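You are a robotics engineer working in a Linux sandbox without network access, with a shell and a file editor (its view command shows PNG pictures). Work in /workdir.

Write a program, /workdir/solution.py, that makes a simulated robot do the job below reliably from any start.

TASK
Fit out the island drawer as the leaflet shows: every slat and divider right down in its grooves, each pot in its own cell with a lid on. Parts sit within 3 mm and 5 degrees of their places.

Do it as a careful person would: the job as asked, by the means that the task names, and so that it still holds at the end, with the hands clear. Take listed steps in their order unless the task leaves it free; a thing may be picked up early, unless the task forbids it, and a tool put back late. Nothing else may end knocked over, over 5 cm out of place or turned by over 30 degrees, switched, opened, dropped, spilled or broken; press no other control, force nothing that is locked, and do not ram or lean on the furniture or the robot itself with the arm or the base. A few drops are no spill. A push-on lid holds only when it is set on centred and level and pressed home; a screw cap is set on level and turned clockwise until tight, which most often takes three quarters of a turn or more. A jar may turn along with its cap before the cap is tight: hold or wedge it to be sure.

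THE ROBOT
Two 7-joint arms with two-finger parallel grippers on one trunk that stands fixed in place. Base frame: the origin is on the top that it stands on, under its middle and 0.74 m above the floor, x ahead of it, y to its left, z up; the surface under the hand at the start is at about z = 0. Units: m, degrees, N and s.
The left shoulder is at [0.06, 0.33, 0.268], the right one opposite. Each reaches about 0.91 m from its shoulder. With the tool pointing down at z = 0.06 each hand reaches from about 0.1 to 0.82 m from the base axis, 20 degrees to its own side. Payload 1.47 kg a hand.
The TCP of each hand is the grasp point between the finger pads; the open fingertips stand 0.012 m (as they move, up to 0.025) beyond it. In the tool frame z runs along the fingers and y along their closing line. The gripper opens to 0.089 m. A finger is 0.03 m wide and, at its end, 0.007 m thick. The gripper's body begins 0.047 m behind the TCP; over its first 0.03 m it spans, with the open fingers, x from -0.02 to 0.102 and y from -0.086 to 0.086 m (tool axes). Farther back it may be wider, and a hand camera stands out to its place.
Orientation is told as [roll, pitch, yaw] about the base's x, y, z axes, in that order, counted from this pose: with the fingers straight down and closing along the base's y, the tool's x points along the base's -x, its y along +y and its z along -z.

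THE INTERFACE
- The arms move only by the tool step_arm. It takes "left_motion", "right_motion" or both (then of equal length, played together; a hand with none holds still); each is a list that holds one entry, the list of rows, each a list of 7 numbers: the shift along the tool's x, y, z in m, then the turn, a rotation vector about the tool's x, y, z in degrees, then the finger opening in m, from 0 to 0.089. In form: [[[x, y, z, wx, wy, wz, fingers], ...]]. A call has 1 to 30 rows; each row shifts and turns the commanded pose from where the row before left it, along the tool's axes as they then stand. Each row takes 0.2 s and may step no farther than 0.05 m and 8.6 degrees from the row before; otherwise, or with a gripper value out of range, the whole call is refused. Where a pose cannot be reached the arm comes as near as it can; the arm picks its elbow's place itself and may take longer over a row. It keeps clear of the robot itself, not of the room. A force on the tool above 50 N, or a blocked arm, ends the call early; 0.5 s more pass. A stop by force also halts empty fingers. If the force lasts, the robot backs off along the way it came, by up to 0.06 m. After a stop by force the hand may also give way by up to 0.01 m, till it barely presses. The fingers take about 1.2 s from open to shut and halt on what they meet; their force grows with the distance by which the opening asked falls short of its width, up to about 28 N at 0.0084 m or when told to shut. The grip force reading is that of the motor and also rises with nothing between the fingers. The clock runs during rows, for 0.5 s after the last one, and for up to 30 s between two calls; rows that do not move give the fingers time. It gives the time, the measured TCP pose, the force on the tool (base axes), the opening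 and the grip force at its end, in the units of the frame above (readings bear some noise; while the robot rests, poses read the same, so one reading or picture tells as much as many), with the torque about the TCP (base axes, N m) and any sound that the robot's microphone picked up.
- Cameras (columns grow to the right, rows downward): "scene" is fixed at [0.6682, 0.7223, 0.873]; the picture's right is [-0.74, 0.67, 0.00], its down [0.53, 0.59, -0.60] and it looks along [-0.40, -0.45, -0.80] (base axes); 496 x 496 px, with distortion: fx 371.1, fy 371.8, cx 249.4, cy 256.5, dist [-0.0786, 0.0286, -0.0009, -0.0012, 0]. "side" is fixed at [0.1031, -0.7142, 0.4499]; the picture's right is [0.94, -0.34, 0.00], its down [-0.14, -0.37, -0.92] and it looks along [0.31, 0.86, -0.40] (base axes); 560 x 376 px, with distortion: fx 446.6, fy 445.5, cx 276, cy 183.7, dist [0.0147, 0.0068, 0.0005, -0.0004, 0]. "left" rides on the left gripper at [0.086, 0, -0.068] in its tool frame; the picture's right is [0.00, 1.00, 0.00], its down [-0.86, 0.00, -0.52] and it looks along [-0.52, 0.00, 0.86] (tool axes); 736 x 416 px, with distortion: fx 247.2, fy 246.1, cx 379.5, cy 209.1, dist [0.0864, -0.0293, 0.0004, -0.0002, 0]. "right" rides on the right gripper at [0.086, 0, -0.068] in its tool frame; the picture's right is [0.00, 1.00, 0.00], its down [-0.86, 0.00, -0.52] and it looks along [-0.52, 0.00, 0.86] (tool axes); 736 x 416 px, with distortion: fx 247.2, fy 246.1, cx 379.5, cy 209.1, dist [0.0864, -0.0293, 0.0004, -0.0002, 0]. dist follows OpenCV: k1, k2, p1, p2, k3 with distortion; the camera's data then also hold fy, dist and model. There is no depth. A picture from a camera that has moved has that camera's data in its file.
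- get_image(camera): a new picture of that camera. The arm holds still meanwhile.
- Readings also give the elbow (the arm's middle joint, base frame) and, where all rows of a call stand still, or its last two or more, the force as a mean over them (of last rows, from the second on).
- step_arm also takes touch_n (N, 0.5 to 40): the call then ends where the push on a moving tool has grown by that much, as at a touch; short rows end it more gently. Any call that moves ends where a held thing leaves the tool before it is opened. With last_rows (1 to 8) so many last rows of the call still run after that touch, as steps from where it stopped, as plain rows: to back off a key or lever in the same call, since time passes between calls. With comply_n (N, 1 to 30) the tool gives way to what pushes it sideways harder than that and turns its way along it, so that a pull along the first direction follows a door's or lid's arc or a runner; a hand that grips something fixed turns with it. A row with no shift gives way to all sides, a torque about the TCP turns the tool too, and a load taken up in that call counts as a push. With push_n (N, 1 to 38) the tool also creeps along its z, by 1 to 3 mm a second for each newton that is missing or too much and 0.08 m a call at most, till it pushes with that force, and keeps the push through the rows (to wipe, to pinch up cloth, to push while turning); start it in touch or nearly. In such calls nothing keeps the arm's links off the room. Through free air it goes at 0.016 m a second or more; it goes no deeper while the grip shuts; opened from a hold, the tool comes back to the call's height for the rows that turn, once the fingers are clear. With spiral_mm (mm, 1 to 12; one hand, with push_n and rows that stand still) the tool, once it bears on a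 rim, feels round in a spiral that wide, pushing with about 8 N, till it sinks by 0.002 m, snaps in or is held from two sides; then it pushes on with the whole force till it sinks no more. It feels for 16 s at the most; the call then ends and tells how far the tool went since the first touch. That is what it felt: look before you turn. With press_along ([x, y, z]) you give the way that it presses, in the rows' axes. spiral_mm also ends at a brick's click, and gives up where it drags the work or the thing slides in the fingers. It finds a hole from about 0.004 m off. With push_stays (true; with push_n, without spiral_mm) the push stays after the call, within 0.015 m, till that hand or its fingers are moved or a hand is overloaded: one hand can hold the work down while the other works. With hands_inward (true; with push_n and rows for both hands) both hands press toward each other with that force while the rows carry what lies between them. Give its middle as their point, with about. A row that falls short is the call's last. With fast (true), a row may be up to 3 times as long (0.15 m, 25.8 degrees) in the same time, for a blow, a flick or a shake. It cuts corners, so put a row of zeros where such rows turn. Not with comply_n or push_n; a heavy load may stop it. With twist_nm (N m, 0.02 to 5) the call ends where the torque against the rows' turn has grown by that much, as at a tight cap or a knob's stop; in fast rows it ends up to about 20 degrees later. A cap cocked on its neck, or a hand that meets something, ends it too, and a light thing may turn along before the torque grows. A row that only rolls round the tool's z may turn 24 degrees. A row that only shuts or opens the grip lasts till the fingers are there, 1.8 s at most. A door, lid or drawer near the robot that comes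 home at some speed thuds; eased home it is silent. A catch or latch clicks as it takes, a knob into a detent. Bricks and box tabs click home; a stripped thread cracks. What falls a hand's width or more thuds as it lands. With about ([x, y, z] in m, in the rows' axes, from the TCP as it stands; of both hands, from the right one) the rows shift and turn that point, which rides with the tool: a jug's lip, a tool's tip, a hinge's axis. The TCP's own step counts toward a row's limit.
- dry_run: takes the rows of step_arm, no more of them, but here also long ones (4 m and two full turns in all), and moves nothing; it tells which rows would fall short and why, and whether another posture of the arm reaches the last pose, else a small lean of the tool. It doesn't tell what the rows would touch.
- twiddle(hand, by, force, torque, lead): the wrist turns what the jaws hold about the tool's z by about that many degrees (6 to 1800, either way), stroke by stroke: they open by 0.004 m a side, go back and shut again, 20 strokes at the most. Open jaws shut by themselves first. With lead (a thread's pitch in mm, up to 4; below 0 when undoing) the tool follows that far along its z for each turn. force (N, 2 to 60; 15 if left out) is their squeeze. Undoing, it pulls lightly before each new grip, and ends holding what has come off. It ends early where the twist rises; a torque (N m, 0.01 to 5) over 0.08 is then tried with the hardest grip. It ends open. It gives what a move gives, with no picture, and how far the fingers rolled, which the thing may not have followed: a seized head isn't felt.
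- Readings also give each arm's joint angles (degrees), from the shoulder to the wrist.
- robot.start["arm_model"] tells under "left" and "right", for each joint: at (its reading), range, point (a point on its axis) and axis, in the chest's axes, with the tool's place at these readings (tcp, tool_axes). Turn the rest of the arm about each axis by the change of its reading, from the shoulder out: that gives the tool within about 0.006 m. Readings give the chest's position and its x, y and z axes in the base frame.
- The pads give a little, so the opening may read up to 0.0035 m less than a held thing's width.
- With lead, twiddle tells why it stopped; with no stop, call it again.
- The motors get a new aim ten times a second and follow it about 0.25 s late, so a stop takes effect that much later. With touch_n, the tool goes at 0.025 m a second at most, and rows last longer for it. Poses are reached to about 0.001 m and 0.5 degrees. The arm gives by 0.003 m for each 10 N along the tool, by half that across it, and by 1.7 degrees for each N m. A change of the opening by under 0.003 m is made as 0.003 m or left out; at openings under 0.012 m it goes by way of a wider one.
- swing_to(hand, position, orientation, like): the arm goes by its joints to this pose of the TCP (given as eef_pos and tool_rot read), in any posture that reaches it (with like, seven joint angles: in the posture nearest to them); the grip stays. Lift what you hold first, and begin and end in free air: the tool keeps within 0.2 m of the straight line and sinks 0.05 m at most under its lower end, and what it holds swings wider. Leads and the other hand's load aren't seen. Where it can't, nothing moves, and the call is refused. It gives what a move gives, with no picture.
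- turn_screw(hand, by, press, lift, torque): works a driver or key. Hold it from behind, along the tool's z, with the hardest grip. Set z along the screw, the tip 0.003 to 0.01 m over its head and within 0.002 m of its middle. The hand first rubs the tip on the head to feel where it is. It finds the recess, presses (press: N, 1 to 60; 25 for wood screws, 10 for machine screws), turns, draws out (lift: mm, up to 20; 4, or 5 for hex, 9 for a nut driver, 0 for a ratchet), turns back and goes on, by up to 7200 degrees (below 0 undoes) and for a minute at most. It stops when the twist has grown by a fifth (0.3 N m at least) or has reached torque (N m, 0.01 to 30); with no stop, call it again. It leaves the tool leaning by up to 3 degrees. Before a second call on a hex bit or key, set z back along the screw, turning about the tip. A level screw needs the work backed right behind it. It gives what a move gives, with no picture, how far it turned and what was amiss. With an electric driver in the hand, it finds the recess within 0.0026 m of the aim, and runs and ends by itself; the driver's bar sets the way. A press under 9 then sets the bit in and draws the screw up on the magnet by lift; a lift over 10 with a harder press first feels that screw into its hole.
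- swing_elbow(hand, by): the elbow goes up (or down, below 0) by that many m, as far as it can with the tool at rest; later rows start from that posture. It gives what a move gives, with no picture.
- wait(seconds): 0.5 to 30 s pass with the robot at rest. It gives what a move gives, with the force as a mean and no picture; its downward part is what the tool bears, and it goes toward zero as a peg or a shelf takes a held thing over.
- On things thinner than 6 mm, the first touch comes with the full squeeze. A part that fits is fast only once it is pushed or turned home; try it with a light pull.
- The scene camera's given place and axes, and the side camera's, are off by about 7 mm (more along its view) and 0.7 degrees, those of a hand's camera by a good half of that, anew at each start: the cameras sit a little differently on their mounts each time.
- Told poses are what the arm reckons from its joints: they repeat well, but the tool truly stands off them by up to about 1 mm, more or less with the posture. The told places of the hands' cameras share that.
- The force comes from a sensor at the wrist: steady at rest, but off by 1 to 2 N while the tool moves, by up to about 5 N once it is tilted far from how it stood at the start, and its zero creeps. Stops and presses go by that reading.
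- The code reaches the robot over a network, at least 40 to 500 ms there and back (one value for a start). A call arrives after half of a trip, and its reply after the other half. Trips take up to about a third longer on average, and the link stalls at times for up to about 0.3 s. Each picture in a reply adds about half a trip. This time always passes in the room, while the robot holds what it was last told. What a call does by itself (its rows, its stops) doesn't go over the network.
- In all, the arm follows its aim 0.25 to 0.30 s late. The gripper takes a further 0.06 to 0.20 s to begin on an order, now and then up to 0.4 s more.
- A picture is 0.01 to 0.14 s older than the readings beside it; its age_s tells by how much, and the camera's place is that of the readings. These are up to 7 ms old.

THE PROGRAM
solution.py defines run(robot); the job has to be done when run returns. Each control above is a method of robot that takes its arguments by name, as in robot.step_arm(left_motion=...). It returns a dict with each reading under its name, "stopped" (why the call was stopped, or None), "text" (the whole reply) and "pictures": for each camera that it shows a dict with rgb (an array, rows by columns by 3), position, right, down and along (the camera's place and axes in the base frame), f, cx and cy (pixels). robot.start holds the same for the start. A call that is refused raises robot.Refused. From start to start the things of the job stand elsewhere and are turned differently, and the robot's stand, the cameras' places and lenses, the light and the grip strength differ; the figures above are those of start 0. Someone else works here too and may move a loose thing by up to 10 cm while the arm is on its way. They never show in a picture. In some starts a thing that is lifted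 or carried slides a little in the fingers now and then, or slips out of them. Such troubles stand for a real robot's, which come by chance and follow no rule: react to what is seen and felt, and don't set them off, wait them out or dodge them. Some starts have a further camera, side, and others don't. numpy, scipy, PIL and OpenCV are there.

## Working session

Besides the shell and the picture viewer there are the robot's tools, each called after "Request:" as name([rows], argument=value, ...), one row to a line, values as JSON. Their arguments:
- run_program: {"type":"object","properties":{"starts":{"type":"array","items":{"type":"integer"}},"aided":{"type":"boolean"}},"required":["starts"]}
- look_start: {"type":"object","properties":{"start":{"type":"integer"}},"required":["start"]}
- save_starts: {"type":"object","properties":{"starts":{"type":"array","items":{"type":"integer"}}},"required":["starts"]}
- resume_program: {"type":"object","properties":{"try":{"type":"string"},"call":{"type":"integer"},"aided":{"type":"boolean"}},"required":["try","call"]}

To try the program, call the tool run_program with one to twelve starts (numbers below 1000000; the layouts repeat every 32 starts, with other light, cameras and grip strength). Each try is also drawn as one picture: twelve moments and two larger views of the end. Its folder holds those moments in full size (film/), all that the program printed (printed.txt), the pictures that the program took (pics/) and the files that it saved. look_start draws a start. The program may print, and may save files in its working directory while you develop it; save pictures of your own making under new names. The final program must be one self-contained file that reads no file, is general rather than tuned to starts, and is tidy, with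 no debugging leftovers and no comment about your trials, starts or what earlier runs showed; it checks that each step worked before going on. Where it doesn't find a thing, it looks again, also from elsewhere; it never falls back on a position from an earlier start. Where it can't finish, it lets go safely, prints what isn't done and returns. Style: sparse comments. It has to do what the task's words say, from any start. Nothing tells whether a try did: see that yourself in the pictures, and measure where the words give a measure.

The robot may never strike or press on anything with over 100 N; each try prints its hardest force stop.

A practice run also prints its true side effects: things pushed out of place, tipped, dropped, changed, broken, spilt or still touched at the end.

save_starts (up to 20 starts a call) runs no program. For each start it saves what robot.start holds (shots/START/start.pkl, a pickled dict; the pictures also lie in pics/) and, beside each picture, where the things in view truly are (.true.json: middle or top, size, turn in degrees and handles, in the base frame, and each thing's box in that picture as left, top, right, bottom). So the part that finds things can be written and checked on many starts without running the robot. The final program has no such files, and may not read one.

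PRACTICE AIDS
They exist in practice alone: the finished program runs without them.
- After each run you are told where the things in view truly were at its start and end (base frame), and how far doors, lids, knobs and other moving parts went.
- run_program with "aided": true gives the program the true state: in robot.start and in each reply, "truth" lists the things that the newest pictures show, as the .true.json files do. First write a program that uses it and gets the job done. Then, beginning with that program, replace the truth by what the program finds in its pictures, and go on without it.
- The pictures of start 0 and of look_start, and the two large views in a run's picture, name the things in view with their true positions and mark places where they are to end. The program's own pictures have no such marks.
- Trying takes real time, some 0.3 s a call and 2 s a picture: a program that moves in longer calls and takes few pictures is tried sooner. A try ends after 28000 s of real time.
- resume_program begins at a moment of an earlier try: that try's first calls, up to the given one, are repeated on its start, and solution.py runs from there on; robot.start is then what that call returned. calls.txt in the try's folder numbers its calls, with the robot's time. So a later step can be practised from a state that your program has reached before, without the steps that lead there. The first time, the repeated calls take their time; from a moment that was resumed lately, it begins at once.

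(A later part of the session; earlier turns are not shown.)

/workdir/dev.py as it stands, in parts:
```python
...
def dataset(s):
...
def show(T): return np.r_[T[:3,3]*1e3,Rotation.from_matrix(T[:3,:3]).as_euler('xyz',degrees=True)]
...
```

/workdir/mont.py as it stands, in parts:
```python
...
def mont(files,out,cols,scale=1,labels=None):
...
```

View /workdir/tmp/m.png

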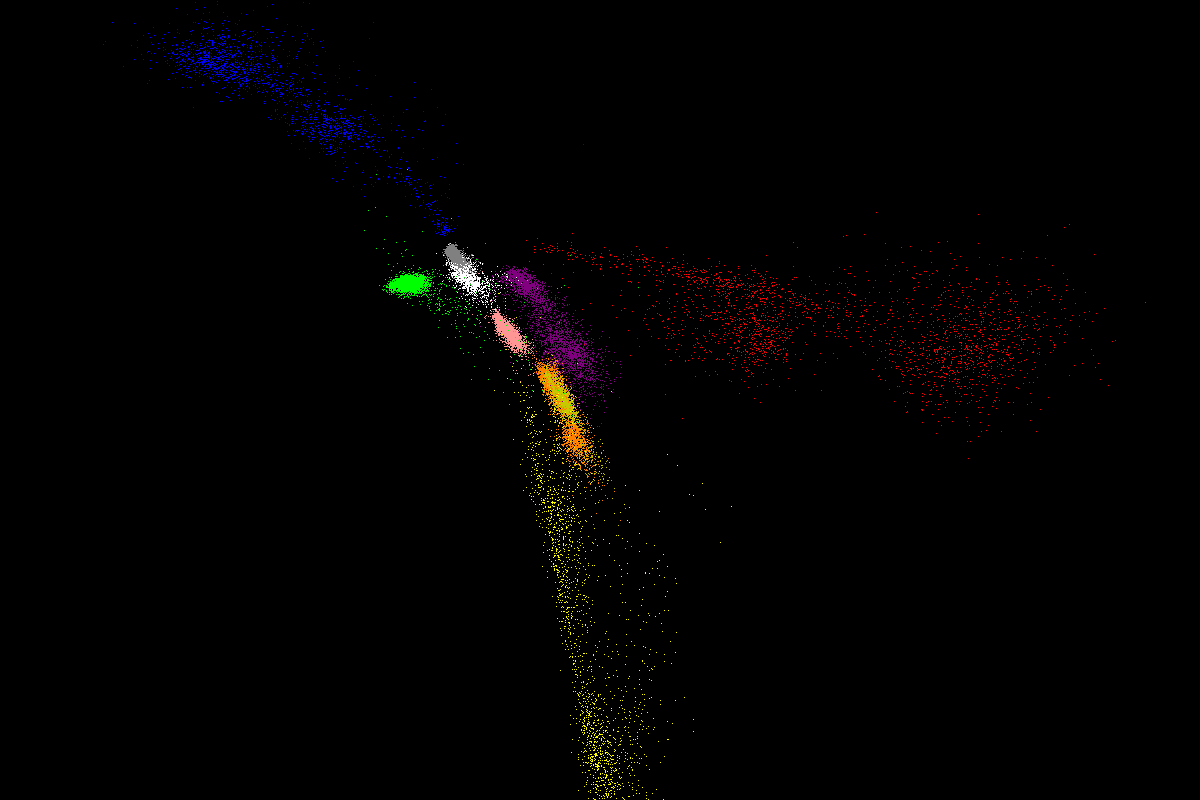

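```bash
cd /workdir && ls && cat src/a_model.py
```

```text
base.py
dev.py
fit0.py
fit1.py
fit2.py
geo.py
kin.py
mont.py
pics
runs
shots
solution.py
src
start0
t1.py
tab.py
tab2.py
tmp
"""Fits out the island drawer: cross slat, grooved slats, dividers, pots and lids.

The hand cameras are calibrated on the drawer. Parts are found by colour and measured by fitting
their edges, then fed into their places by touch. Lengths are in m; poses are 4 x 4 matrices.
"""
import itertools

import cv2
import numpy as np
from numpy.linalg import inv, norm
from scipy.spatial.transform import Rotation

# ---------------------------------------------------------------- geometry

X, Y, Z = np.eye(3)


def frame(turn=np.eye(3), position=(0, 0, 0)):
    T = np.eye(4)
    T[:3, :3], T[:3, 3] = turn, position
    return T


def pose(x=0.0, y=0.0, z=0.0, roll=0.0, pitch=0.0, yaw=0.0):
    return frame(Rotation.from_euler("xyz", [roll, pitch, yaw], degrees=True).as_matrix(), (x, y, z))


def from_twist(v):
    return frame(Rotation.from_rotvec(v[3:]).as_matrix(), v[:3])


def to_twist(T):
    return np.r_[T[:3, 3], Rotation.from_matrix(T[:3, :3]).as_rotvec()]


def apply(T, points):
    return np.asarray(points) @ T[:3, :3].T + T[:3, 3]


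def shifted(T, by):
    return frame(T[:3, :3], T[:3, 3] + by)


def heading(T):
    return np.degrees(np.arctan2(T[1, 0], T[0, 0]))


def tilt(T):
    return np.degrees(np.arccos(np.clip(T[2, 2], -1, 1)))


def unit(v):
    return v / (norm(v, axis=-1, keepdims=True) + 1e-12)


def spread(mm, degrees):
    """Standard deviations of a pose along and about its own axes."""
    return np.r_[np.ones(3) * mm / 1000, np.radians(np.ones(3) * degrees)]


def lattice(low, high, step):
    axes = [np.linspace(a, b, max(2, int(np.ceil((b - a) / step)) + 1)) for a, b in zip(low, high)]
    return np.stack(np.meshgrid(*axes, indexing="ij"), -1).reshape(-1, 3)


def circle(count):
    a = np.arange(count) * 2 * np.pi / count
    return np.c_[np.cos(a), np.sin(a), np.zeros(count)]


class Shape:
    """A union of boxes (low, high) or of coaxial discs (radius, foot, top), with samples of its edges."""

    def __init__(self, boxes=(), discs=(), mouth=None, step=0.002):
        self.boxes = np.array(boxes, float).reshape(-1, 2, 3)
        self.discs = np.array(discs, float).reshape(-1, 3)
        self.round = len(self.discs) > 0
        bounds = np.array([*self.boxes, *([(-r, -r, a), (r, r, b)] for r, a, b in self.discs)])
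        self.low, self.high = bounds[:, 0].min(0), bounds[:, 1].max(0)
        self.radius = norm(np.maximum(-self.low, self.high))
        edges = np.concatenate([*self.box_edges(step), *self.disc_edges(step)], axis=1)
        point, _, a, b = edges
        filled = sum(self.distance(point + 5e-5 * (s * a + t * b)) < 0 for s in (-1, 1) for t in (-1, 1))
        edges = edges[:, (filled == 1) | (filled == 3)]
        if mouth:
            edges = np.concatenate([edges, self.ring(mouth, self.high[2], 1, step)], axis=1)
            edges[2, -int(2 * np.pi * mouth / step):] = Z
        self.points, self.tangents, self.normals = edges[0], edges[1], edges[2:]
        inner = lattice(self.low + 1e-4, self.high - 1e-4, 2 * step)
        self.filling = inner[self.distance(inner) < 0]

    def box_edges(self, step):
        for (low, high), axis, s, t in itertools.product(self.boxes, range(3), (-1, 1), (-1, 1)):
            along, a, b = np.roll(np.eye(3), -axis, 0)
            count = max(1, int((high - low)[axis] / step))
            share = (np.arange(count)[:, None] + 0.5) / count * along + (s > 0) * a + (t > 0) * b
            yield np.array(np.broadcast_arrays(low + share * (high - low), along, s * a, t * b))

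    def disc_edges(self, step):
        for radius, foot, top in self.discs:
            yield self.ring(radius, foot, -1, step)
            yield self.ring(radius, top, 1, step)

    @staticmethod
    def ring(radius, height, facing, step):
        out = circle(int(2 * np.pi * radius / step))
        return np.array(np.broadcast_arrays(radius * out + height * Z, np.cross(Z, out), out, facing * Z))

    def distance(self, points):
        if self.round:
            r, foot, top = self.discs.T
            z = points[:, 2:]
            beyond = np.stack([norm(points[:, :2], axis=1)[:, None] - r, np.maximum(foot - z, z - top)], -1)
        else:
            beyond = np.maximum(self.boxes[:, 0] - points[:, None], points[:, None] - self.boxes[:, 1])
        return (norm(np.maximum(beyond, 0), axis=2) + np.minimum(beyond.max(2), 0)).min(1)

    def hides(self, points, eye):
        """Tells for each point whether the shape lies between it and the eye."""
        ray = unit(eye - points)
        ray[np.abs(ray) < 1e-9] = 1e-9
        a, b = (self.low - points) / ray, (self.high - points) / ray
        result = np.maximum(a, b).min(1) > np.maximum(np.minimum(a, b).max(1), 0)
        points, ray = points[result], ray[result]
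        if self.round:
            r, foot, top = self.discs.T
            square = (ray[:, :2] ** 2).sum(1, keepdims=True)
            middle = -(points * ray)[:, :2].sum(1, keepdims=True) / square
            half = np.sqrt(np.maximum(middle**2 + (r**2 - (points[:, :2] ** 2).sum(1, keepdims=True)) / square, 0))
            a = np.stack([middle - half, (foot - points[:, 2:]) / ray[:, 2:]], -1)
            b = np.stack([middle + half, (top - points[:, 2:]) / ray[:, 2:]], -1)
        else:
            a, b = ((self.boxes[:, k] - points[:, None]) / ray[:, None] for k in (0, 1))
        enter, leave = np.minimum(a, b).max(2), np.maximum(a, b).min(2)
        result[result] = ((leave > np.maximum(enter, 0) + 1e-4) & (enter < norm(eye - points, axis=1)[:, None])).any(1)
        return result

    def outline(self, eye):
        """Points and tangents of the edges, with the flanks of discs as seen from the eye."""
        points, tangents = [self.points], [self.tangents]
        for (r, foot, top), side in itertools.product(self.discs, (-1, 1)):
            if norm(eye[:2]) > 1.2 * r:
                a = np.arctan2(eye[1], eye[0]) + side * np.arccos(r / norm(eye[:2]))
                heights = np.arange(foot + 0.001, top, 0.002)[:, None]
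                points.append((r + 1e-5) * np.array([np.cos(a), np.sin(a), 0]) + heights * Z)
                tangents.append(np.ones_like(heights) * Z)
        return np.vstack(points), np.vstack(tangents)


class Body:
    def __init__(self, name, shape, colour, T=None):
        self.name, self.shape, self.colour, self.T = name, shape, colour, T

    def at(self, T):
        return Body(self.name, self.shape, self.colour, T)

    def distance(self, points, within=0.03):
        """Signed distances, capped at a value beyond which they don't matter."""
        local = apply(inv(self.T), points)
        near = ((local > self.shape.low - within) & (local < self.shape.high + within)).all(1)
        result = np.full(len(local), within)
        result[near] = np.minimum(self.shape.distance(local[near]), within)
        return result

    def hides(self, points, eye):
        back = inv(self.T)
        return self.shape.hides(apply(back, points), apply(back, eye))


# ---------------------------------------------------------------- the kit
# In the drawer's frame x runs from the taped front to the back and y to the left.

INSIDE = (0.135, 0.158)
WALL, RIM, FLOOR = 0.013, 0.0555, 0.0098
PITCH = 0.082
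CROSS_X = 0.063
DIVIDER_XS = (-0.088, -0.039, 0.010)
CELL_X = 0.102
WIDE_GROOVE, NARROW_GROOVE, GROOVE_DEPTH = 0.0134, 0.0074, 0.004


def bar(length, section, cuts=()):
    """Boxes of a bar along x; a section is (y0, z0, y1, z1) and a cut is (x, width, what is left)."""
    pieces, x = [], -length / 2
    for middle, width, left in cuts:
        pieces += [(x, middle - width / 2, section), (middle - width / 2, middle + width / 2, left)]
        x = middle + width / 2
    return np.array([[(a, *s[:2]), (b, *s[2:])] for a, b, s in [*pieces, (x, length / 2, section)]])


def drawer_boxes():
    def wall(length, inside, grooves):
        left = (inside + GROOVE_DEPTH, 0, inside + WALL, RIM)
        return bar(length, (inside, 0, inside + WALL, RIM), [(*groove, left) for groove in grooves])

    side = wall(2 * INSIDE[0], INSIDE[1], [*((x, NARROW_GROOVE) for x in DIVIDER_XS), (CROSS_X, WIDE_GROOVE)])
    end = wall(2 * (INSIDE[1] + WALL), INSIDE[0], [(k * PITCH, WIDE_GROOVE) for k in (-1, 0, 1)])[:, :, [1, 0, 2]]
    bottom = [[(-INSIDE[0], -INSIDE[1], 0), (*INSIDE, FLOOR)]]
    return np.sort(np.concatenate([side, side * (1, -1, 1), end, end * (-1, 1, 1), bottom]), axis=1)


SLAT_SECTION = (-0.0059, -0.021, 0.0059, 0.021)
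DRAWER = Shape(drawer_boxes(), step=0.004)
CROSS = Shape(bar(0.323, SLAT_SECTION, [(k * PITCH, 0.0155, (-0.0059, -0.021, 0.0059, 0)) for k in (-1, 0, 1)]))
SLAT = Shape(bar(0.277, SLAT_SECTION, [*((x, NARROW_GROOVE, (-0.0025, -0.021, 0.0025, 0.021)) for x in DIVIDER_XS),
                                       (CROSS_X, WIDE_GROOVE, (-0.0059, 0, 0.0059, 0.021))]))
DIVIDER = Shape(bar(0.075, (-0.003, -0.02, 0.003, 0.02)), step=0.0015)
POT = Shape(discs=[(0.027, -0.027, 0.027)], mouth=0.0235)
LID = Shape(discs=[(0.0225, -0.013, -0.007), (0.027, -0.007, -0.002), (0.0075, -0.002, 0.013)], step=0.0015)

# The leaflet's plan: columns count from the left and grooves from the front.
DIVIDER_PLAN = ((0, 0), (0, 2), (2, 1), (3, 0), (3, 2))
POT_PLAN = ("blue", "white", "red", "yellow")


def column_y(column):
    return (1.5 - column) * PITCH


# ---------------------------------------------------------------- the gripper, in the tool's frame

DOWN = frame(np.diag([-1.0, 1.0, -1.0]))
MOUNT = pose(0.0865, 0, -0.0672, pitch=-31.15) @ pose(yaw=90)
OPEN = 0.089


def fingertip(gap):
    """How far the fingertips stand beyond the TCP at this opening."""
    return np.interp(gap, (0, 0.012, 0.03, 0.054, 0.07, OPEN), (0.025, 0.0254, 0.025, 0.0224, 0.019, 0.0126))


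def gripper_boxes(gap):
    y, tip = gap / 2, fingertip(gap)
    finger = np.array([[(-0.015, y, tip - 0.055), (0.015, y + 0.007, tip)],
                       [(-0.015, y, tip - 0.055), (0.015, y + 0.012, tip - 0.0185)],
                       [(-0.017, y - 0.002, tip - 0.06), (0.017, y + 0.019, tip - 0.04)],
                       [(-0.02, y / 2, -0.05), (0.02, y + 0.036, tip - 0.052)]])
    housing = [[(-0.04, -0.08, -0.15), (0.04, 0.08, -0.047)], [(0.04, -0.025, -0.11), (0.112, 0.025, -0.047)],
               [(-0.05, -0.05, -0.3), (0.05, 0.05, -0.15)]]
    return np.sort(np.concatenate([finger, finger * (1, -1, 1), housing]), axis=1)
```

```bash
cd /workdir && cat src/b_view.py && cat dev.py && cat kin.py && cat base.py && cat tab.py && cat mont.py
```

```text
# ---------------------------------------------------------------- pictures

BENCH_RGB = np.array([92.0, 110.0, 98.0])


class Camera:
    """What is learnt about a hand camera: how it sits on its mount, and its colour gains."""

    def __init__(self):
        self.fix = np.eye(4)
        self.calibrated = False
        self.gain = None

    def balance_on_bench(self, rgb):
        pixels = cv2.blur(rgb, (5, 5))[::4, ::4].reshape(-1, 3) + 1.0
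        pixels = pixels[pixels[:, 1] > 0.5 * np.median(pixels[:, 1])]
        greenness = pixels[:, 1] / (0.7 * pixels[:, 0] + 0.3 * pixels[:, 2])
        self.gain = BENCH_RGB / np.median(pixels[greenness > np.quantile(greenness, 0.75)], axis=0)


class View:
    def __init__(self, picture, camera, gap):
        self.camera, self.rgb, self.gap = camera, np.ascontiguousarray(picture["rgb"]), gap
        axes = np.array([picture["right"], picture["down"], picture["along"]]).T
        self.told = frame(Rotation.from_matrix(axes).as_matrix(), picture["position"])
        self.fix = np.eye(4)
        self.focal = np.array([picture["f"], picture.get("fy", picture["f"])], np.float32)
        self.centre = np.array([picture["cx"], picture["cy"]], np.float32) - 0.45
        self.distortion = [float(k) for k in picture.get("dist", np.zeros(5))]
        self.size = np.array(self.rgb.shape[1::-1])
        if camera.gain is None:
            camera.balance_on_bench(self.rgb)
        self.develop()

    def develop(self):
        self.image = cv2.GaussianBlur((self.rgb * self.camera.gain).astype(np.float32), (0, 0), 0.7)
        self.maps = {}
        covered = np.zeros(self.rgb.shape[:2], np.uint8)
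        covered[-20:] = covered[0] = covered[:, 0] = covered[:, -1] = 1
        to_camera = inv(MOUNT @ self.camera.fix)
        for low, high in gripper_boxes(self.gap)[:8]:
            corners = self.pixels(apply(to_camera, lattice(low, high, 1)))
            cv2.fillConvexPoly(covered, cv2.convexHull(np.round(corners).astype(np.int32)), 1)
        margin = 5 if self.camera.calibrated else 25
        self.clear = cv2.dilate(covered, np.ones((margin, margin), np.uint8)) == 0

    @property
    def T(self):
        return self.told @ self.camera.fix @ self.fix

    @property
    def eye(self):
        return self.T[:3, 3]

    @property
    def tool(self):
        return self.T @ inv(MOUNT @ self.camera.fix)

    def pixels(self, local):
        k1, k2, p1, p2, k3 = self.distortion
        depth = np.maximum(local[..., 2], 1e-4)
        x, y = local[..., 0] / depth, local[..., 1] / depth
        r2 = np.minimum(x * x + y * y, 3.2)
        radial = 1 + r2 * (k1 + r2 * (k2 + r2 * k3)) + np.clip(2 * (p1 * y + p2 * x), -0.1, 0.1)
        return np.stack([x * radial + p2 * r2, y * radial + p1 * r2], -1) * self.focal + self.centre

    def project(self, points):
        return self.pixels(apply(inv(self.T).astype(points.dtype), points))

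    def index(self, pixels):
        column, row = np.moveaxis(np.clip(pixels + 0.5, 0, self.size - 1).astype(int), -1, 0)
        return row, column

    def shows(self, points, occluders):
        shown = self.clear[self.index(self.project(points))]
        for body in occluders:
            shown[shown] = ~body.hides(points[shown], self.eye)
        return shown

    def nearest_edges(self, pixels, normals, reach):
        """Offsets along the normals to the likeliest edges, and the edges' contrasts."""
        steps = np.arange(-reach - 1, reach + 1.01, 0.5)
        line = pixels[:, None] + steps[:, None] * normals[:, None]
        profile = 0
        for aside in (-1, 0, 1):
            at = (line + aside * (normals[:, ::-1] * (1, -1))[:, None]).astype(np.float32)
            profile = profile + cv2.remap(self.image, at, None, cv2.INTER_CUBIC, borderMode=cv2.BORDER_REPLICATE) / 3
        slope = norm(profile[:, 2:] - profile[:, :-2], axis=2)
        level = np.sqrt(norm(profile[:, 2:-2], axis=2) + 20)
        before, here, after, steps = slope[:, :-2], slope[:, 1:-1], slope[:, 2:], steps[2:-2]
        contrast = ((here > before) & (here >= after)) * here / level
        best = np.arange(len(pixels)), (contrast * np.exp(-0.85 * (steps / reach) ** 2)).argmax(1)
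        bend = np.minimum(before[best] - 2 * here[best] + after[best], -1e-6)
        return steps[best[1]] + np.clip(0.25 * (before[best] - after[best]) / bend, -0.5, 0.5), contrast[best]

    def match(self, body, occluders, reach):
        """Pairs the body's visible edge points with edges in the picture."""
        points, tangents = body.shape.outline(apply(inv(body.T), self.eye))
        world = apply(body.T, points)
        pixels = self.project(world)
        run = (self.project(apply(body.T, points + 1e-4 * tangents)) - pixels) / 1e-4
        keep = norm(run, axis=1) * norm(world - self.eye, axis=1) > 0.3 * self.focal[0]
        keep[keep] = self.shows(world[keep], [body, *occluders])
        normals = unit(run[keep])[:, ::-1] * (1, -1)
        offsets, contrast = self.nearest_edges(pixels[keep], normals, reach) if keep.any() else np.zeros((2, 0))
        return points[keep], tangents[keep], normals, offsets, contrast


def fit(body, views, occluders, reaches, leeway, view_leeway=spread(0.01, 0.002), mount_leeway=None):
    """Lays the body's edges on those in the pictures, moving it, each view and the mount within their leeways."""
    origin, camera = body.T.copy(), views[0].camera
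    stiffness = 1 / np.r_[leeway, spread(1e-4, 1e-5) if mount_leeway is None else mount_leeway,
                          np.tile(view_leeway, len(views))] ** 2
    for reach in reaches:
        slopes, errors, trust = [], [], []
        for k, view in enumerate(views):
            points, _, normals, offsets, contrast = view.match(body, occluders, reach)
            to_camera = inv(view.T) @ body.T
            local = apply(to_camera, points)
            pixels = view.pixels(local)
            pull = np.stack([((view.pixels(local + 1e-5 * e) - pixels) * normals).sum(1) / 1e-5 for e in (X, Y, Z)], 1)
            own = pull @ to_camera[:3, :3]
            J = np.zeros((len(points), len(stiffness)))
            J[:, :6] = np.c_[own, np.cross(points, own)]
            J[:, 6:12] = J[:, 12 + 6 * k:18 + 6 * k] = -np.c_[pull, np.cross(local, pull)]
            slopes.append(J)
            errors.append(offsets)
            trust.append(np.clip((contrast - 0.15) / 0.8, 0, 1))
        J, errors, trust = np.vstack(slopes), np.concatenate(errors), np.concatenate(trust)
        strayed = np.concatenate([to_twist(inv(origin) @ body.T), to_twist(camera.fix) * (mount_leeway is not None),
                                  *(to_twist(view.fix) for view in views)])
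        step = np.zeros(len(stiffness))
        for scale in np.linspace(0.8, 0.2, 8) * reach:
            weighted = J.T * (trust / (1 + ((errors - J @ step) / scale) ** 2))
            step = np.linalg.solve(weighted @ J + np.diag(stiffness), weighted @ errors - stiffness * strayed)
        body.T = body.T @ from_twist(step[:6])
        if mount_leeway is not None:
            camera.fix = camera.fix @ from_twist(step[6:12])
        for view, twist in zip(views, step[12:].reshape(-1, 6)):
            view.fix = view.fix @ from_twist(twist)
import glob,pickle,time,sys
import numpy as np
np.set_printoptions(suppress=True,precision=2,linewidth=170)
for f in sorted(glob.glob('/workdir/src/*.py')): exec(compile(open(f).read(),f,'exec'))
from mont import mont
def dataset(s):
    d=pickle.load(open(f'runs/006_start{s}/views.pkl','rb'));cams={k:Camera() for k in('left','right')}
    V=[View(p,cams[p['side']],p['gap']) for p in d['views']]
    parts=[]
    for t in d['truth']:
        n=t['name'];sh,col={'cross':(CROSS,'oak'),'grooved':(SLAT,'oak'),'walnut':(DIVIDER,'walnut'),'oak':(LID,'oak')}.get(n.split()[0],(POT,n.split()[0]))
        parts.append(Body(n,sh,col,pose(*t['centre'],yaw=t['yaw'])))
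    dr=Body('drawer',DRAWER,'pale',pose(parts[4].T[0,3]+.11,.25,0))
    return V,cams,parts,dr
def show(T): return np.r_[T[:3,3]*1e3,Rotation.from_matrix(T[:3,:3]).as_euler('xyz',degrees=True)]
def draw(v,bodies,occ=None,sc=2):
    im=cv2.resize(np.clip(v.image,0,255).astype(np.uint8)[:,:,::-1],None,fx=sc,fy=sc,interpolation=cv2.INTER_CUBIC)
    im[cv2.resize((~v.clear).astype(np.uint8),None,fx=sc,fy=sc)>0,0]=90
    for b in bodies:
        if b.T is None: continue
        P,_,n,off,c=v.match(b,[o for o in (bodies if occ is None else occ) if o is not b and o.T is not None],2)
        for q,o,k in zip(v.project(apply(b.T,P)),off,c):
            cv2.circle(im,tuple(np.round(((q+.5)*sc-.5)*16).astype(int).tolist()),8,(0,255,0) if abs(o)<1 and k>.3 else (0,0,255),-1,cv2.LINE_AA,4)
    return im
S=[2,3,8,9,16,22,23,24,25,31]
import numpy as np
from scipy.spatial.transform import Rotation as Rot
def axis_turn(a,t):
    K=np.array([[0,-a[2],a[1]],[a[2],0,-a[0]],[-a[1],a[0],0]])
    return np.eye(3)+np.sin(t)*K+(1-np.cos(t))*K@K
class Kin:
    def __init__(s,start,side):
        m=start['arm_model'][side];A=np.array(start['chest axes']).T;c=np.array(start['chest position'])
        s.at=np.radians(m['at']);s.lim=np.radians(m['range']);s.pt=np.array(m['point'])@A.T+c
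        s.ax=np.array(m['axis'])@A.T;s.ax/=np.linalg.norm(s.ax,axis=1)[:,None];s.tcp=A@m['tcp']+c;s.R=A@np.array(m['tool_axes']).T
        s.sg=np.sign(s.ax[0,2])
    def fk(s,q):
        R=np.eye(3);t=np.zeros(3);P=[];A=[]
        for i in range(7):
            P.append(R@s.pt[i]+t);A.append(R@s.ax[i]);R=R@axis_turn(s.ax[i],q[i]-s.at[i]);t=P[-1]-R@s.pt[i]
        return R@s.tcp+t,R@s.R,np.array(P),np.array(A)
    def ik(s,p,R,q3=0):
        w=p-0.247*R[:,2]-s.pt[0];az=np.arctan2(w[1],w[0]);h=np.arctan2(R[1,1],R[0,1])-np.pi/2
        q7=(h-az)%(2*np.pi)-np.pi
        q=np.array([s.sg*az-q3,-0.2,q3,2.3,0,0.9,-s.sg*q7]);free=[0,1,3,4,5,6]
        for it in range(40):
            pc,Rc,P,A=s.fk(q);e=np.r_[p-pc,0.3*Rot.from_matrix(R@Rc.T).as_rotvec()]
            if np.linalg.norm(e)<2e-4: break
            J=np.c_[np.cross(A,pc-P),0.3*A].T[:,free];d=np.linalg.solve(J.T@J+1e-5*np.eye(6),J.T@e)
            q[free]+=d*min(1,0.4/np.abs(d).max())
        else: return None,-9
        q[6]=(q[6]+np.pi)%(2*np.pi)-np.pi
        return np.degrees(q),np.degrees(min((q-s.lim[:,0]).min(),(s.lim[:,1]-q).min()))
import numpy as np, cv2, pickle
from scipy.spatial.transform import Rotation as Rot
R0=np.diag([-1.,1.,-1.])
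def rot(roll=0,pitch=0,yaw=0): return Rot.from_euler('xyz',[roll,pitch,yaw],degrees=True).as_matrix()@R0
class Arm:
    def __init__(s,robot,side):
        s.r=robot;s.side=side;s.read(robot.start);s.p=s.pm.copy();s.R=s.Rm.copy();s.g=0.089
    def read(s,o):
        s.o=o;s.pm=np.array(o[s.side+'_eef_pos']);s.Rm=rot(*o[s.side+'_tool_rot']);s.F=np.array(o[s.side+'_ft_force']);s.gap=o[s.side+'_finger_gap']
    def rows(s,p,R,g,step=0.04,ang=8):
        rv=Rot.from_matrix(s.R.T@R).as_rotvec(degrees=True)
        n=int(max(1,np.ceil(np.linalg.norm(p-s.p)/step),np.ceil(np.linalg.norm(rv)/ang)))
        out=[];Rc=s.R.copy()
        for i in range(n):
            out.append([*map(float,Rc.T@(p-s.p)/n),*map(float,rv/n),float(g)]);Rc=Rc@Rot.from_rotvec(rv/n,degrees=True).as_matrix()
        s.p=np.array(p,float);s.R=R;s.g=g
        return out
    def go(s,p=None,R=None,g=None,step=0.04,hold=0,**k):
        rows=s.rows(s.p if p is None else np.array(p,float),s.R if R is None else R,s.g if g is None else g,step)
        rows+=[[0,0,0,0,0,0,s.g]]*hold
        for i in range(0,len(rows),30):
            o=s.r.step_arm(**{s.side+'_motion':[rows[i:i+30]]},**k);s.read(o)
            if o['stopped']: print('STOP',o['stopped']);break
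        print(s.side,np.round(s.p,4),'err',np.round((s.pm-s.p)*1e3,1),o[s.side+'_tool_rot'],o[s.side+'_joint angles'],s.F,o['clock'],list(o['pictures']))
        return o
    def cam_at(s,c,R):
        return s.go(np.array(c)-R@np.array([0.086,0,-0.068]),R)
    def snap(s):
        o=s.r.get_image(camera=s.side)
        return o
import json,glob,pickle
def things(s):
    T={}
    for f in glob.glob(f'shots/{s}/pics/*.true.json'):
        for t in json.load(open(f))['things']:
            T[(t['name'],tuple(t.get('centre',t.get('top',[]))))]=t
    return list(T.values())
if __name__=='__main__':
  for s in range(32):
    T=things(s)
    d=pickle.load(open(f'shots/{s}/start.pkl','rb'))
    print('==',s,d['left_eef_pos'],d['right_eef_pos'],d['left_tool_rot'],d['chest position'],list(d['pictures']))
    for key in ['cross','grooved','divider','spice','lid']:
        L=sorted([t for t in T if key in t['name']],key=lambda t:t['centre'][1])
        if s<6: print('  ',key,' '.join(f"{t['name'][:1] if key=='spice' else ''}({t['centre'][0]:.3f},{t['centre'][1]:.3f},{t['yaw']:.0f})" for t in L), set(tuple(t['size']) for t in L))
    o=[t for t in T if not any(k in t['name'] for k in ['cross','grooved','divider','spice','lid'])]
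    if o: print(o)
import sys,cv2,numpy as np
def mont(files,out,cols,scale=1,labels=None):
    ims=[cv2.imread(f) if isinstance(f,str) else f for f in files]
    ims=[cv2.resize(i,None,fx=scale,fy=scale,interpolation=cv2.INTER_CUBIC if scale>1 else cv2.INTER_AREA) for i in ims]
    h=max(i.shape[0] for i in ims);w=max(i.shape[1] for i in ims)
    rows=(len(ims)+cols-1)//cols
    M=np.zeros((rows*h,cols*w,3),np.uint8)
    for k,i in enumerate(ims):
        i=i.copy()
        if labels: cv2.putText(i,str(labels[k]),(4,16),0,0.55,(0,255,255),2)
        M[k//cols*h:k//cols*h+i.shape[0],k%cols*w:k%cols*w+i.shape[1]]=i
    cv2.imwrite(out,M)
if __name__=='__main__':
    mont(sys.argv[4:],sys.argv[1],int(sys.argv[2]),float(sys.argv[3]),labels=[f.split('/')[-3]+'/'+f.split('/')[-1] if f.count('/')>1 else f for f in sys.argv[4:]])
```

```bash
cd /workdir && cat solution.py && cat t1.py
```

```text
import numpy as np, cv2, pickle
from scipy.spatial.transform import Rotation as Rot
R0=np.diag([-1.,1.,-1.])
def rot(roll=0,pitch=0,yaw=0): return Rot.from_euler('xyz',[roll,pitch,yaw],degrees=True).as_matrix()@R0
class Arm:
    def __init__(s,robot,side):
        s.r=robot;s.side=side;s.read(robot.start);s.p=s.pm.copy();s.R=s.Rm.copy();s.g=0.089
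    def read(s,o):
        s.o=o;s.pm=np.array(o[s.side+'_eef_pos']);s.Rm=rot(*o[s.side+'_tool_rot']);s.F=np.array(o[s.side+'_ft_force']);s.gap=o[s.side+'_finger_gap']
    def rows(s,p,R,g,step=0.04,ang=8):
        rv=Rot.from_matrix(s.R.T@R).as_rotvec(degrees=True)
        n=int(max(1,np.ceil(np.linalg.norm(p-s.p)/step),np.ceil(np.linalg.norm(rv)/ang)))
        out=[];Rc=s.R.copy()
        for i in range(n):
            out.append([*map(float,Rc.T@(p-s.p)/n),*map(float,rv/n),float(g)]);Rc=Rc@Rot.from_rotvec(rv/n,degrees=True).as_matrix()
        s.p=np.array(p,float);s.R=R;s.g=g
        return out
    def go(s,p=None,R=None,g=None,step=0.04,hold=0,**k):
        rows=s.rows(s.p if p is None else np.array(p,float),s.R if R is None else R,s.g if g is None else g,step)
        rows+=[[0,0,0,0,0,0,s.g]]*hold
        for i in range(0,len(rows),30):
            o=s.r.step_arm(**{s.side+'_motion':[rows[i:i+30]]},**k);s.read(o)
            if o['stopped']: print('STOP',o['stopped']);break
        print(s.side,np.round(s.p,4),'err',np.round((s.pm-s.p)*1e3,1),o[s.side+'_tool_rot'],o[s.side+'_joint angles'],s.F,o['clock'],list(o['pictures']))
        return o
    def cam_at(s,c,R):
        return s.go(np.array(c)-R@np.array([0.086,0,-0.068]),R)
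    def snap(s):
        o=s.r.get_image(camera=s.side)
        return o
import numpy as np
from scipy.spatial.transform import Rotation as Rot
def axis_turn(a,t):
    K=np.array([[0,-a[2],a[1]],[a[2],0,-a[0]],[-a[1],a[0],0]])
    return np.eye(3)+np.sin(t)*K+(1-np.cos(t))*K@K
class Kin:
    def __init__(s,start,side):
        m=start['arm_model'][side];A=np.array(start['chest axes']).T;c=np.array(start['chest position'])
        s.at=np.radians(m['at']);s.lim=np.radians(m['range']);s.pt=np.array(m['point'])@A.T+c
        s.ax=np.array(m['axis'])@A.T;s.ax/=np.linalg.norm(s.ax,axis=1)[:,None];s.tcp=A@m['tcp']+c;s.R=A@np.array(m['tool_axes']).T
        s.sg=np.sign(s.ax[0,2])
    def fk(s,q):
        R=np.eye(3);t=np.zeros(3);P=[];A=[]
        for i in range(7):
            P.append(R@s.pt[i]+t);A.append(R@s.ax[i]);R=R@axis_turn(s.ax[i],q[i]-s.at[i]);t=P[-1]-R@s.pt[i]
        return R@s.tcp+t,R@s.R,np.array(P),np.array(A)
    def ik(s,p,R,q3=0):
        w=p-0.247*R[:,2]-s.pt[0];az=np.arctan2(w[1],w[0]);h=np.arctan2(R[1,1],R[0,1])-np.pi/2
        q7=(h-az)%(2*np.pi)-np.pi
        q=np.array([s.sg*az-q3,-0.2,q3,2.3,0,0.9,-s.sg*q7]);free=[0,1,3,4,5,6]
        for it in range(40):
            pc,Rc,P,A=s.fk(q);e=np.r_[p-pc,0.3*Rot.from_matrix(R@Rc.T).as_rotvec()]
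            if np.linalg.norm(e)<2e-4: break
            J=np.c_[np.cross(A,pc-P),0.3*A].T[:,free];d=np.linalg.solve(J.T@J+1e-5*np.eye(6),J.T@e)
            q[free]+=d*min(1,0.4/np.abs(d).max())
        else: return None,-9
        q[6]=(q[6]+np.pi)%(2*np.pi)-np.pi
        return np.degrees(q),np.degrees(min((q-s.lim[:,0]).min(),(s.lim[:,1]-q).min()))
def run(robot):
    A={s:Arm(robot,s) for s in('left','right')};K={s:Kin(robot.start,s) for s in A}
    log=[]
    def swing(s,p,R):
        q,m=K[s].ik(np.array(p),R)
        if m<1: print('no',s,p,q); return False
        o=robot.swing_to(hand=s,position=[float(a) for a in p],orientation=Rot.from_matrix(R@R0).as_euler('xyz',degrees=True).tolist(),like=q.tolist())
        if o['stopped']: print(o['stopped'])
        return True
    def view(s,tag,c,pitch,yaw):
        R=rot(0,pitch,yaw)
        if not swing(s,np.array(c)-R@np.array([0.086,0,-0.068]),R): return
        robot.wait(seconds=0.5)
        log.append(dict(robot.get_image(camera=s)['pictures'][s],side=s,tag=tag,gap=0.089))
    cx=[t for t in robot.start['truth'] if 'divider' in t['name']][0]['centre'][0]+0.11
    c=np.array([cx,0.25,0])
    for a in (([0.25,-0.05,0.33],15,-10),([0.33,0.02,0.33],15,-90),([0.5,-0.12,0.33],10,-180),([0.35,-0.28,0.33],15,-270)): view('right','survey',*a)
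    for a in (([0.25,0.58,0.32],10,0),([0.35,0.64,0.33],20,-90),([0.50,0.54,0.32],5,-180),([0.35,0.42,0.33],15,-270)): view('left','survey',*a)
    view('left','cal',[0.35,0.22,0.33],28,-270)
    view('left','cal',c+[0,-0.12,0.20],0,-270)
    view('left','cal',c+[0.13,0,0.22],0,-180)
    view('left','cal',c+[0,0.12,0.20],0,-90)
    view('left','cal',[0.35,0.28,0.33],28,-90)
    swing('left',[0.3,0.6,0.25],rot(0,0,-90))
    view('right','cal',c+[0,-0.14,0.20],0,-270)
    view('right','cal',c+[0.1,-0.1,0.24],5,-200)
    view('right','cal',c+[0,-0.03,0.3],28,-90)
    view('right','cal',c+[-0.1,-0.08,0.24],5,0)
    pickle.dump(dict(views=log,truth=robot.start['truth'],start=robot.start['pictures']),open('views.pkl','wb'))
from dev import *
import collections
C=collections.defaultdict(list)
for s in S:
    V,cams,parts,dr=dataset(s)
    for side,vs in(('left',V[8:13]),('right',V[13:])):
        t=time.time();d=dr.at(dr.T.copy())
        fit(d,vs,[],(8,5,3,2,1.5,1.5),spread((10,10,.5),(.05,.05,2)),spread(.1,.02),spread(4,.5))
        cams[side].calibrated=True
        fl=apply(d.T,lattice((-.08,-.1,FLOOR),(.08,.1,FLOOR),.01))
        cols=[np.median(v.image[v.index(v.project(fl[v.shows(fl,[])]))],axis=0) for v in vs]
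        print(s,side,show(inv(dr.T)@d.T),show(cams[side].fix),np.mean(cols,0).round(),np.array(cols)[:,1].round(),round(time.time()-t,1))
        cams[side].gain*=175/np.mean(cols,0)
    for v in V:
        v.develop()
        for b in parts+[dr]:
            P=b.shape.filling;P=P[b.shape.distance(P)<-(.002 if b.shape is DIVIDER else .0035)];P=apply(b.T,P[np.random.choice(len(P),100)])
            P=P[P[:,2]>(0.0 if b.shape is LID else .025)]
            P=P[v.shows(P,[o for o in parts+[dr] if o is not b])];C[b.colour+('L' if b.shape is LID else '')].append(v.image[v.index(v.project(P))])
        for n,P in (('green',np.vstack([lattice((.26,-.3,0.001),(.5,.05,0.001),.02),lattice((.2,.66,.001),(.5,.7,.001),.02)])),('floor',apply(dr.T,lattice((-.13,-.15,.011),(.13,.15,.011),.02)))):
            P=P[v.shows(P,parts+[dr])];C[n].append(v.image[v.index(v.project(P))])
im=np.zeros((800,1200,3),np.uint8)
for (k,v),col in zip(C.items(),[(0,128,255),(128,0,128),(255,0,0),(0,200,200),(255,255,255),(0,0,255),(0,255,255),(150,150,255),(0,255,0),(128,128,128)]):
    c=np.vstack(v)+8;f=np.c_[np.log(c[:,0]/c[:,1]),np.log(c[:,2]/c[:,1]),c.max(1)-8]
    print(k,len(f),*[np.quantile(f[:,i],[.02,.1,.5,.9,.98]) for i in range(3)])
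    for q in f[np.random.choice(len(f),4000)]: cv2.circle(im,(int(450+q[0]*450),int(250-q[1]*350)),0,col)
cv2.imwrite('tmp/m.png',im)
```

View /workdir/start0/pics/000_scene.png

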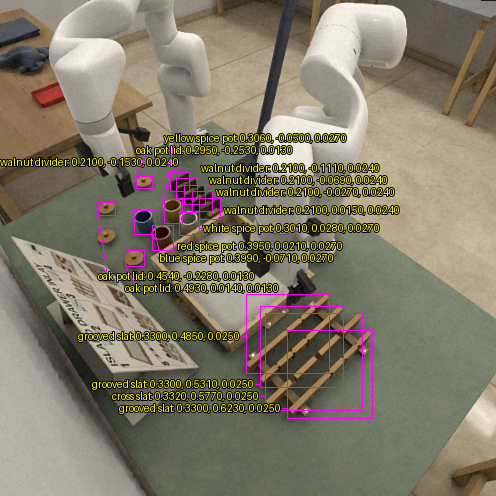

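```bash
cd /workdir && cat > t2.py <<'E'
from dev import *
V,cams,parts,dr=dataset(22)
mont([v.rgb[:,:,::-1] for v in V[:9]],'tmp/m.png',3,0.75,list(range(9)))
for p in parts: print(p.name,show(p.T))
E
python3 t2.py
```

```text
cross slat [382. 577.  25.   0.   0.   0.]
grooved slat [ 301.  449.   21.    0.    0. -178.]
grooved slat [ 380.  531.   25.    0.    0. -180.]
grooved slat [ 364.  721.   21.    0.    0. -177.]
walnut divider [260.  15.  24.   0.   0.   0.]
walnut divider [260. -27.  24.   0.   0.   0.]
walnut divider [260. -69.  24.   0.   0.   0.]
walnut divider [ 260. -111.   24.    0.    0.    0.]
walnut divider [ 260. -153.   24.    0.    0.    0.]
blue spice pot [ 457. -102.   27.    0.    0.  -80.]
oak pot lid [ 476. -177.   13.    0.    0.  -91.]
white spice pot [ 364.   11.   27.    0.    0. -101.]
oak pot lid [ 288. -297.   13.    0.    0.   24.]
red spice pot [ 446.    3.   27.    0.    0. -114.]
oak pot lid [585.   4.  13.   0.   0. -59.]
yellow spice pot [356. -76.  27.   0.   0. -91.]
```

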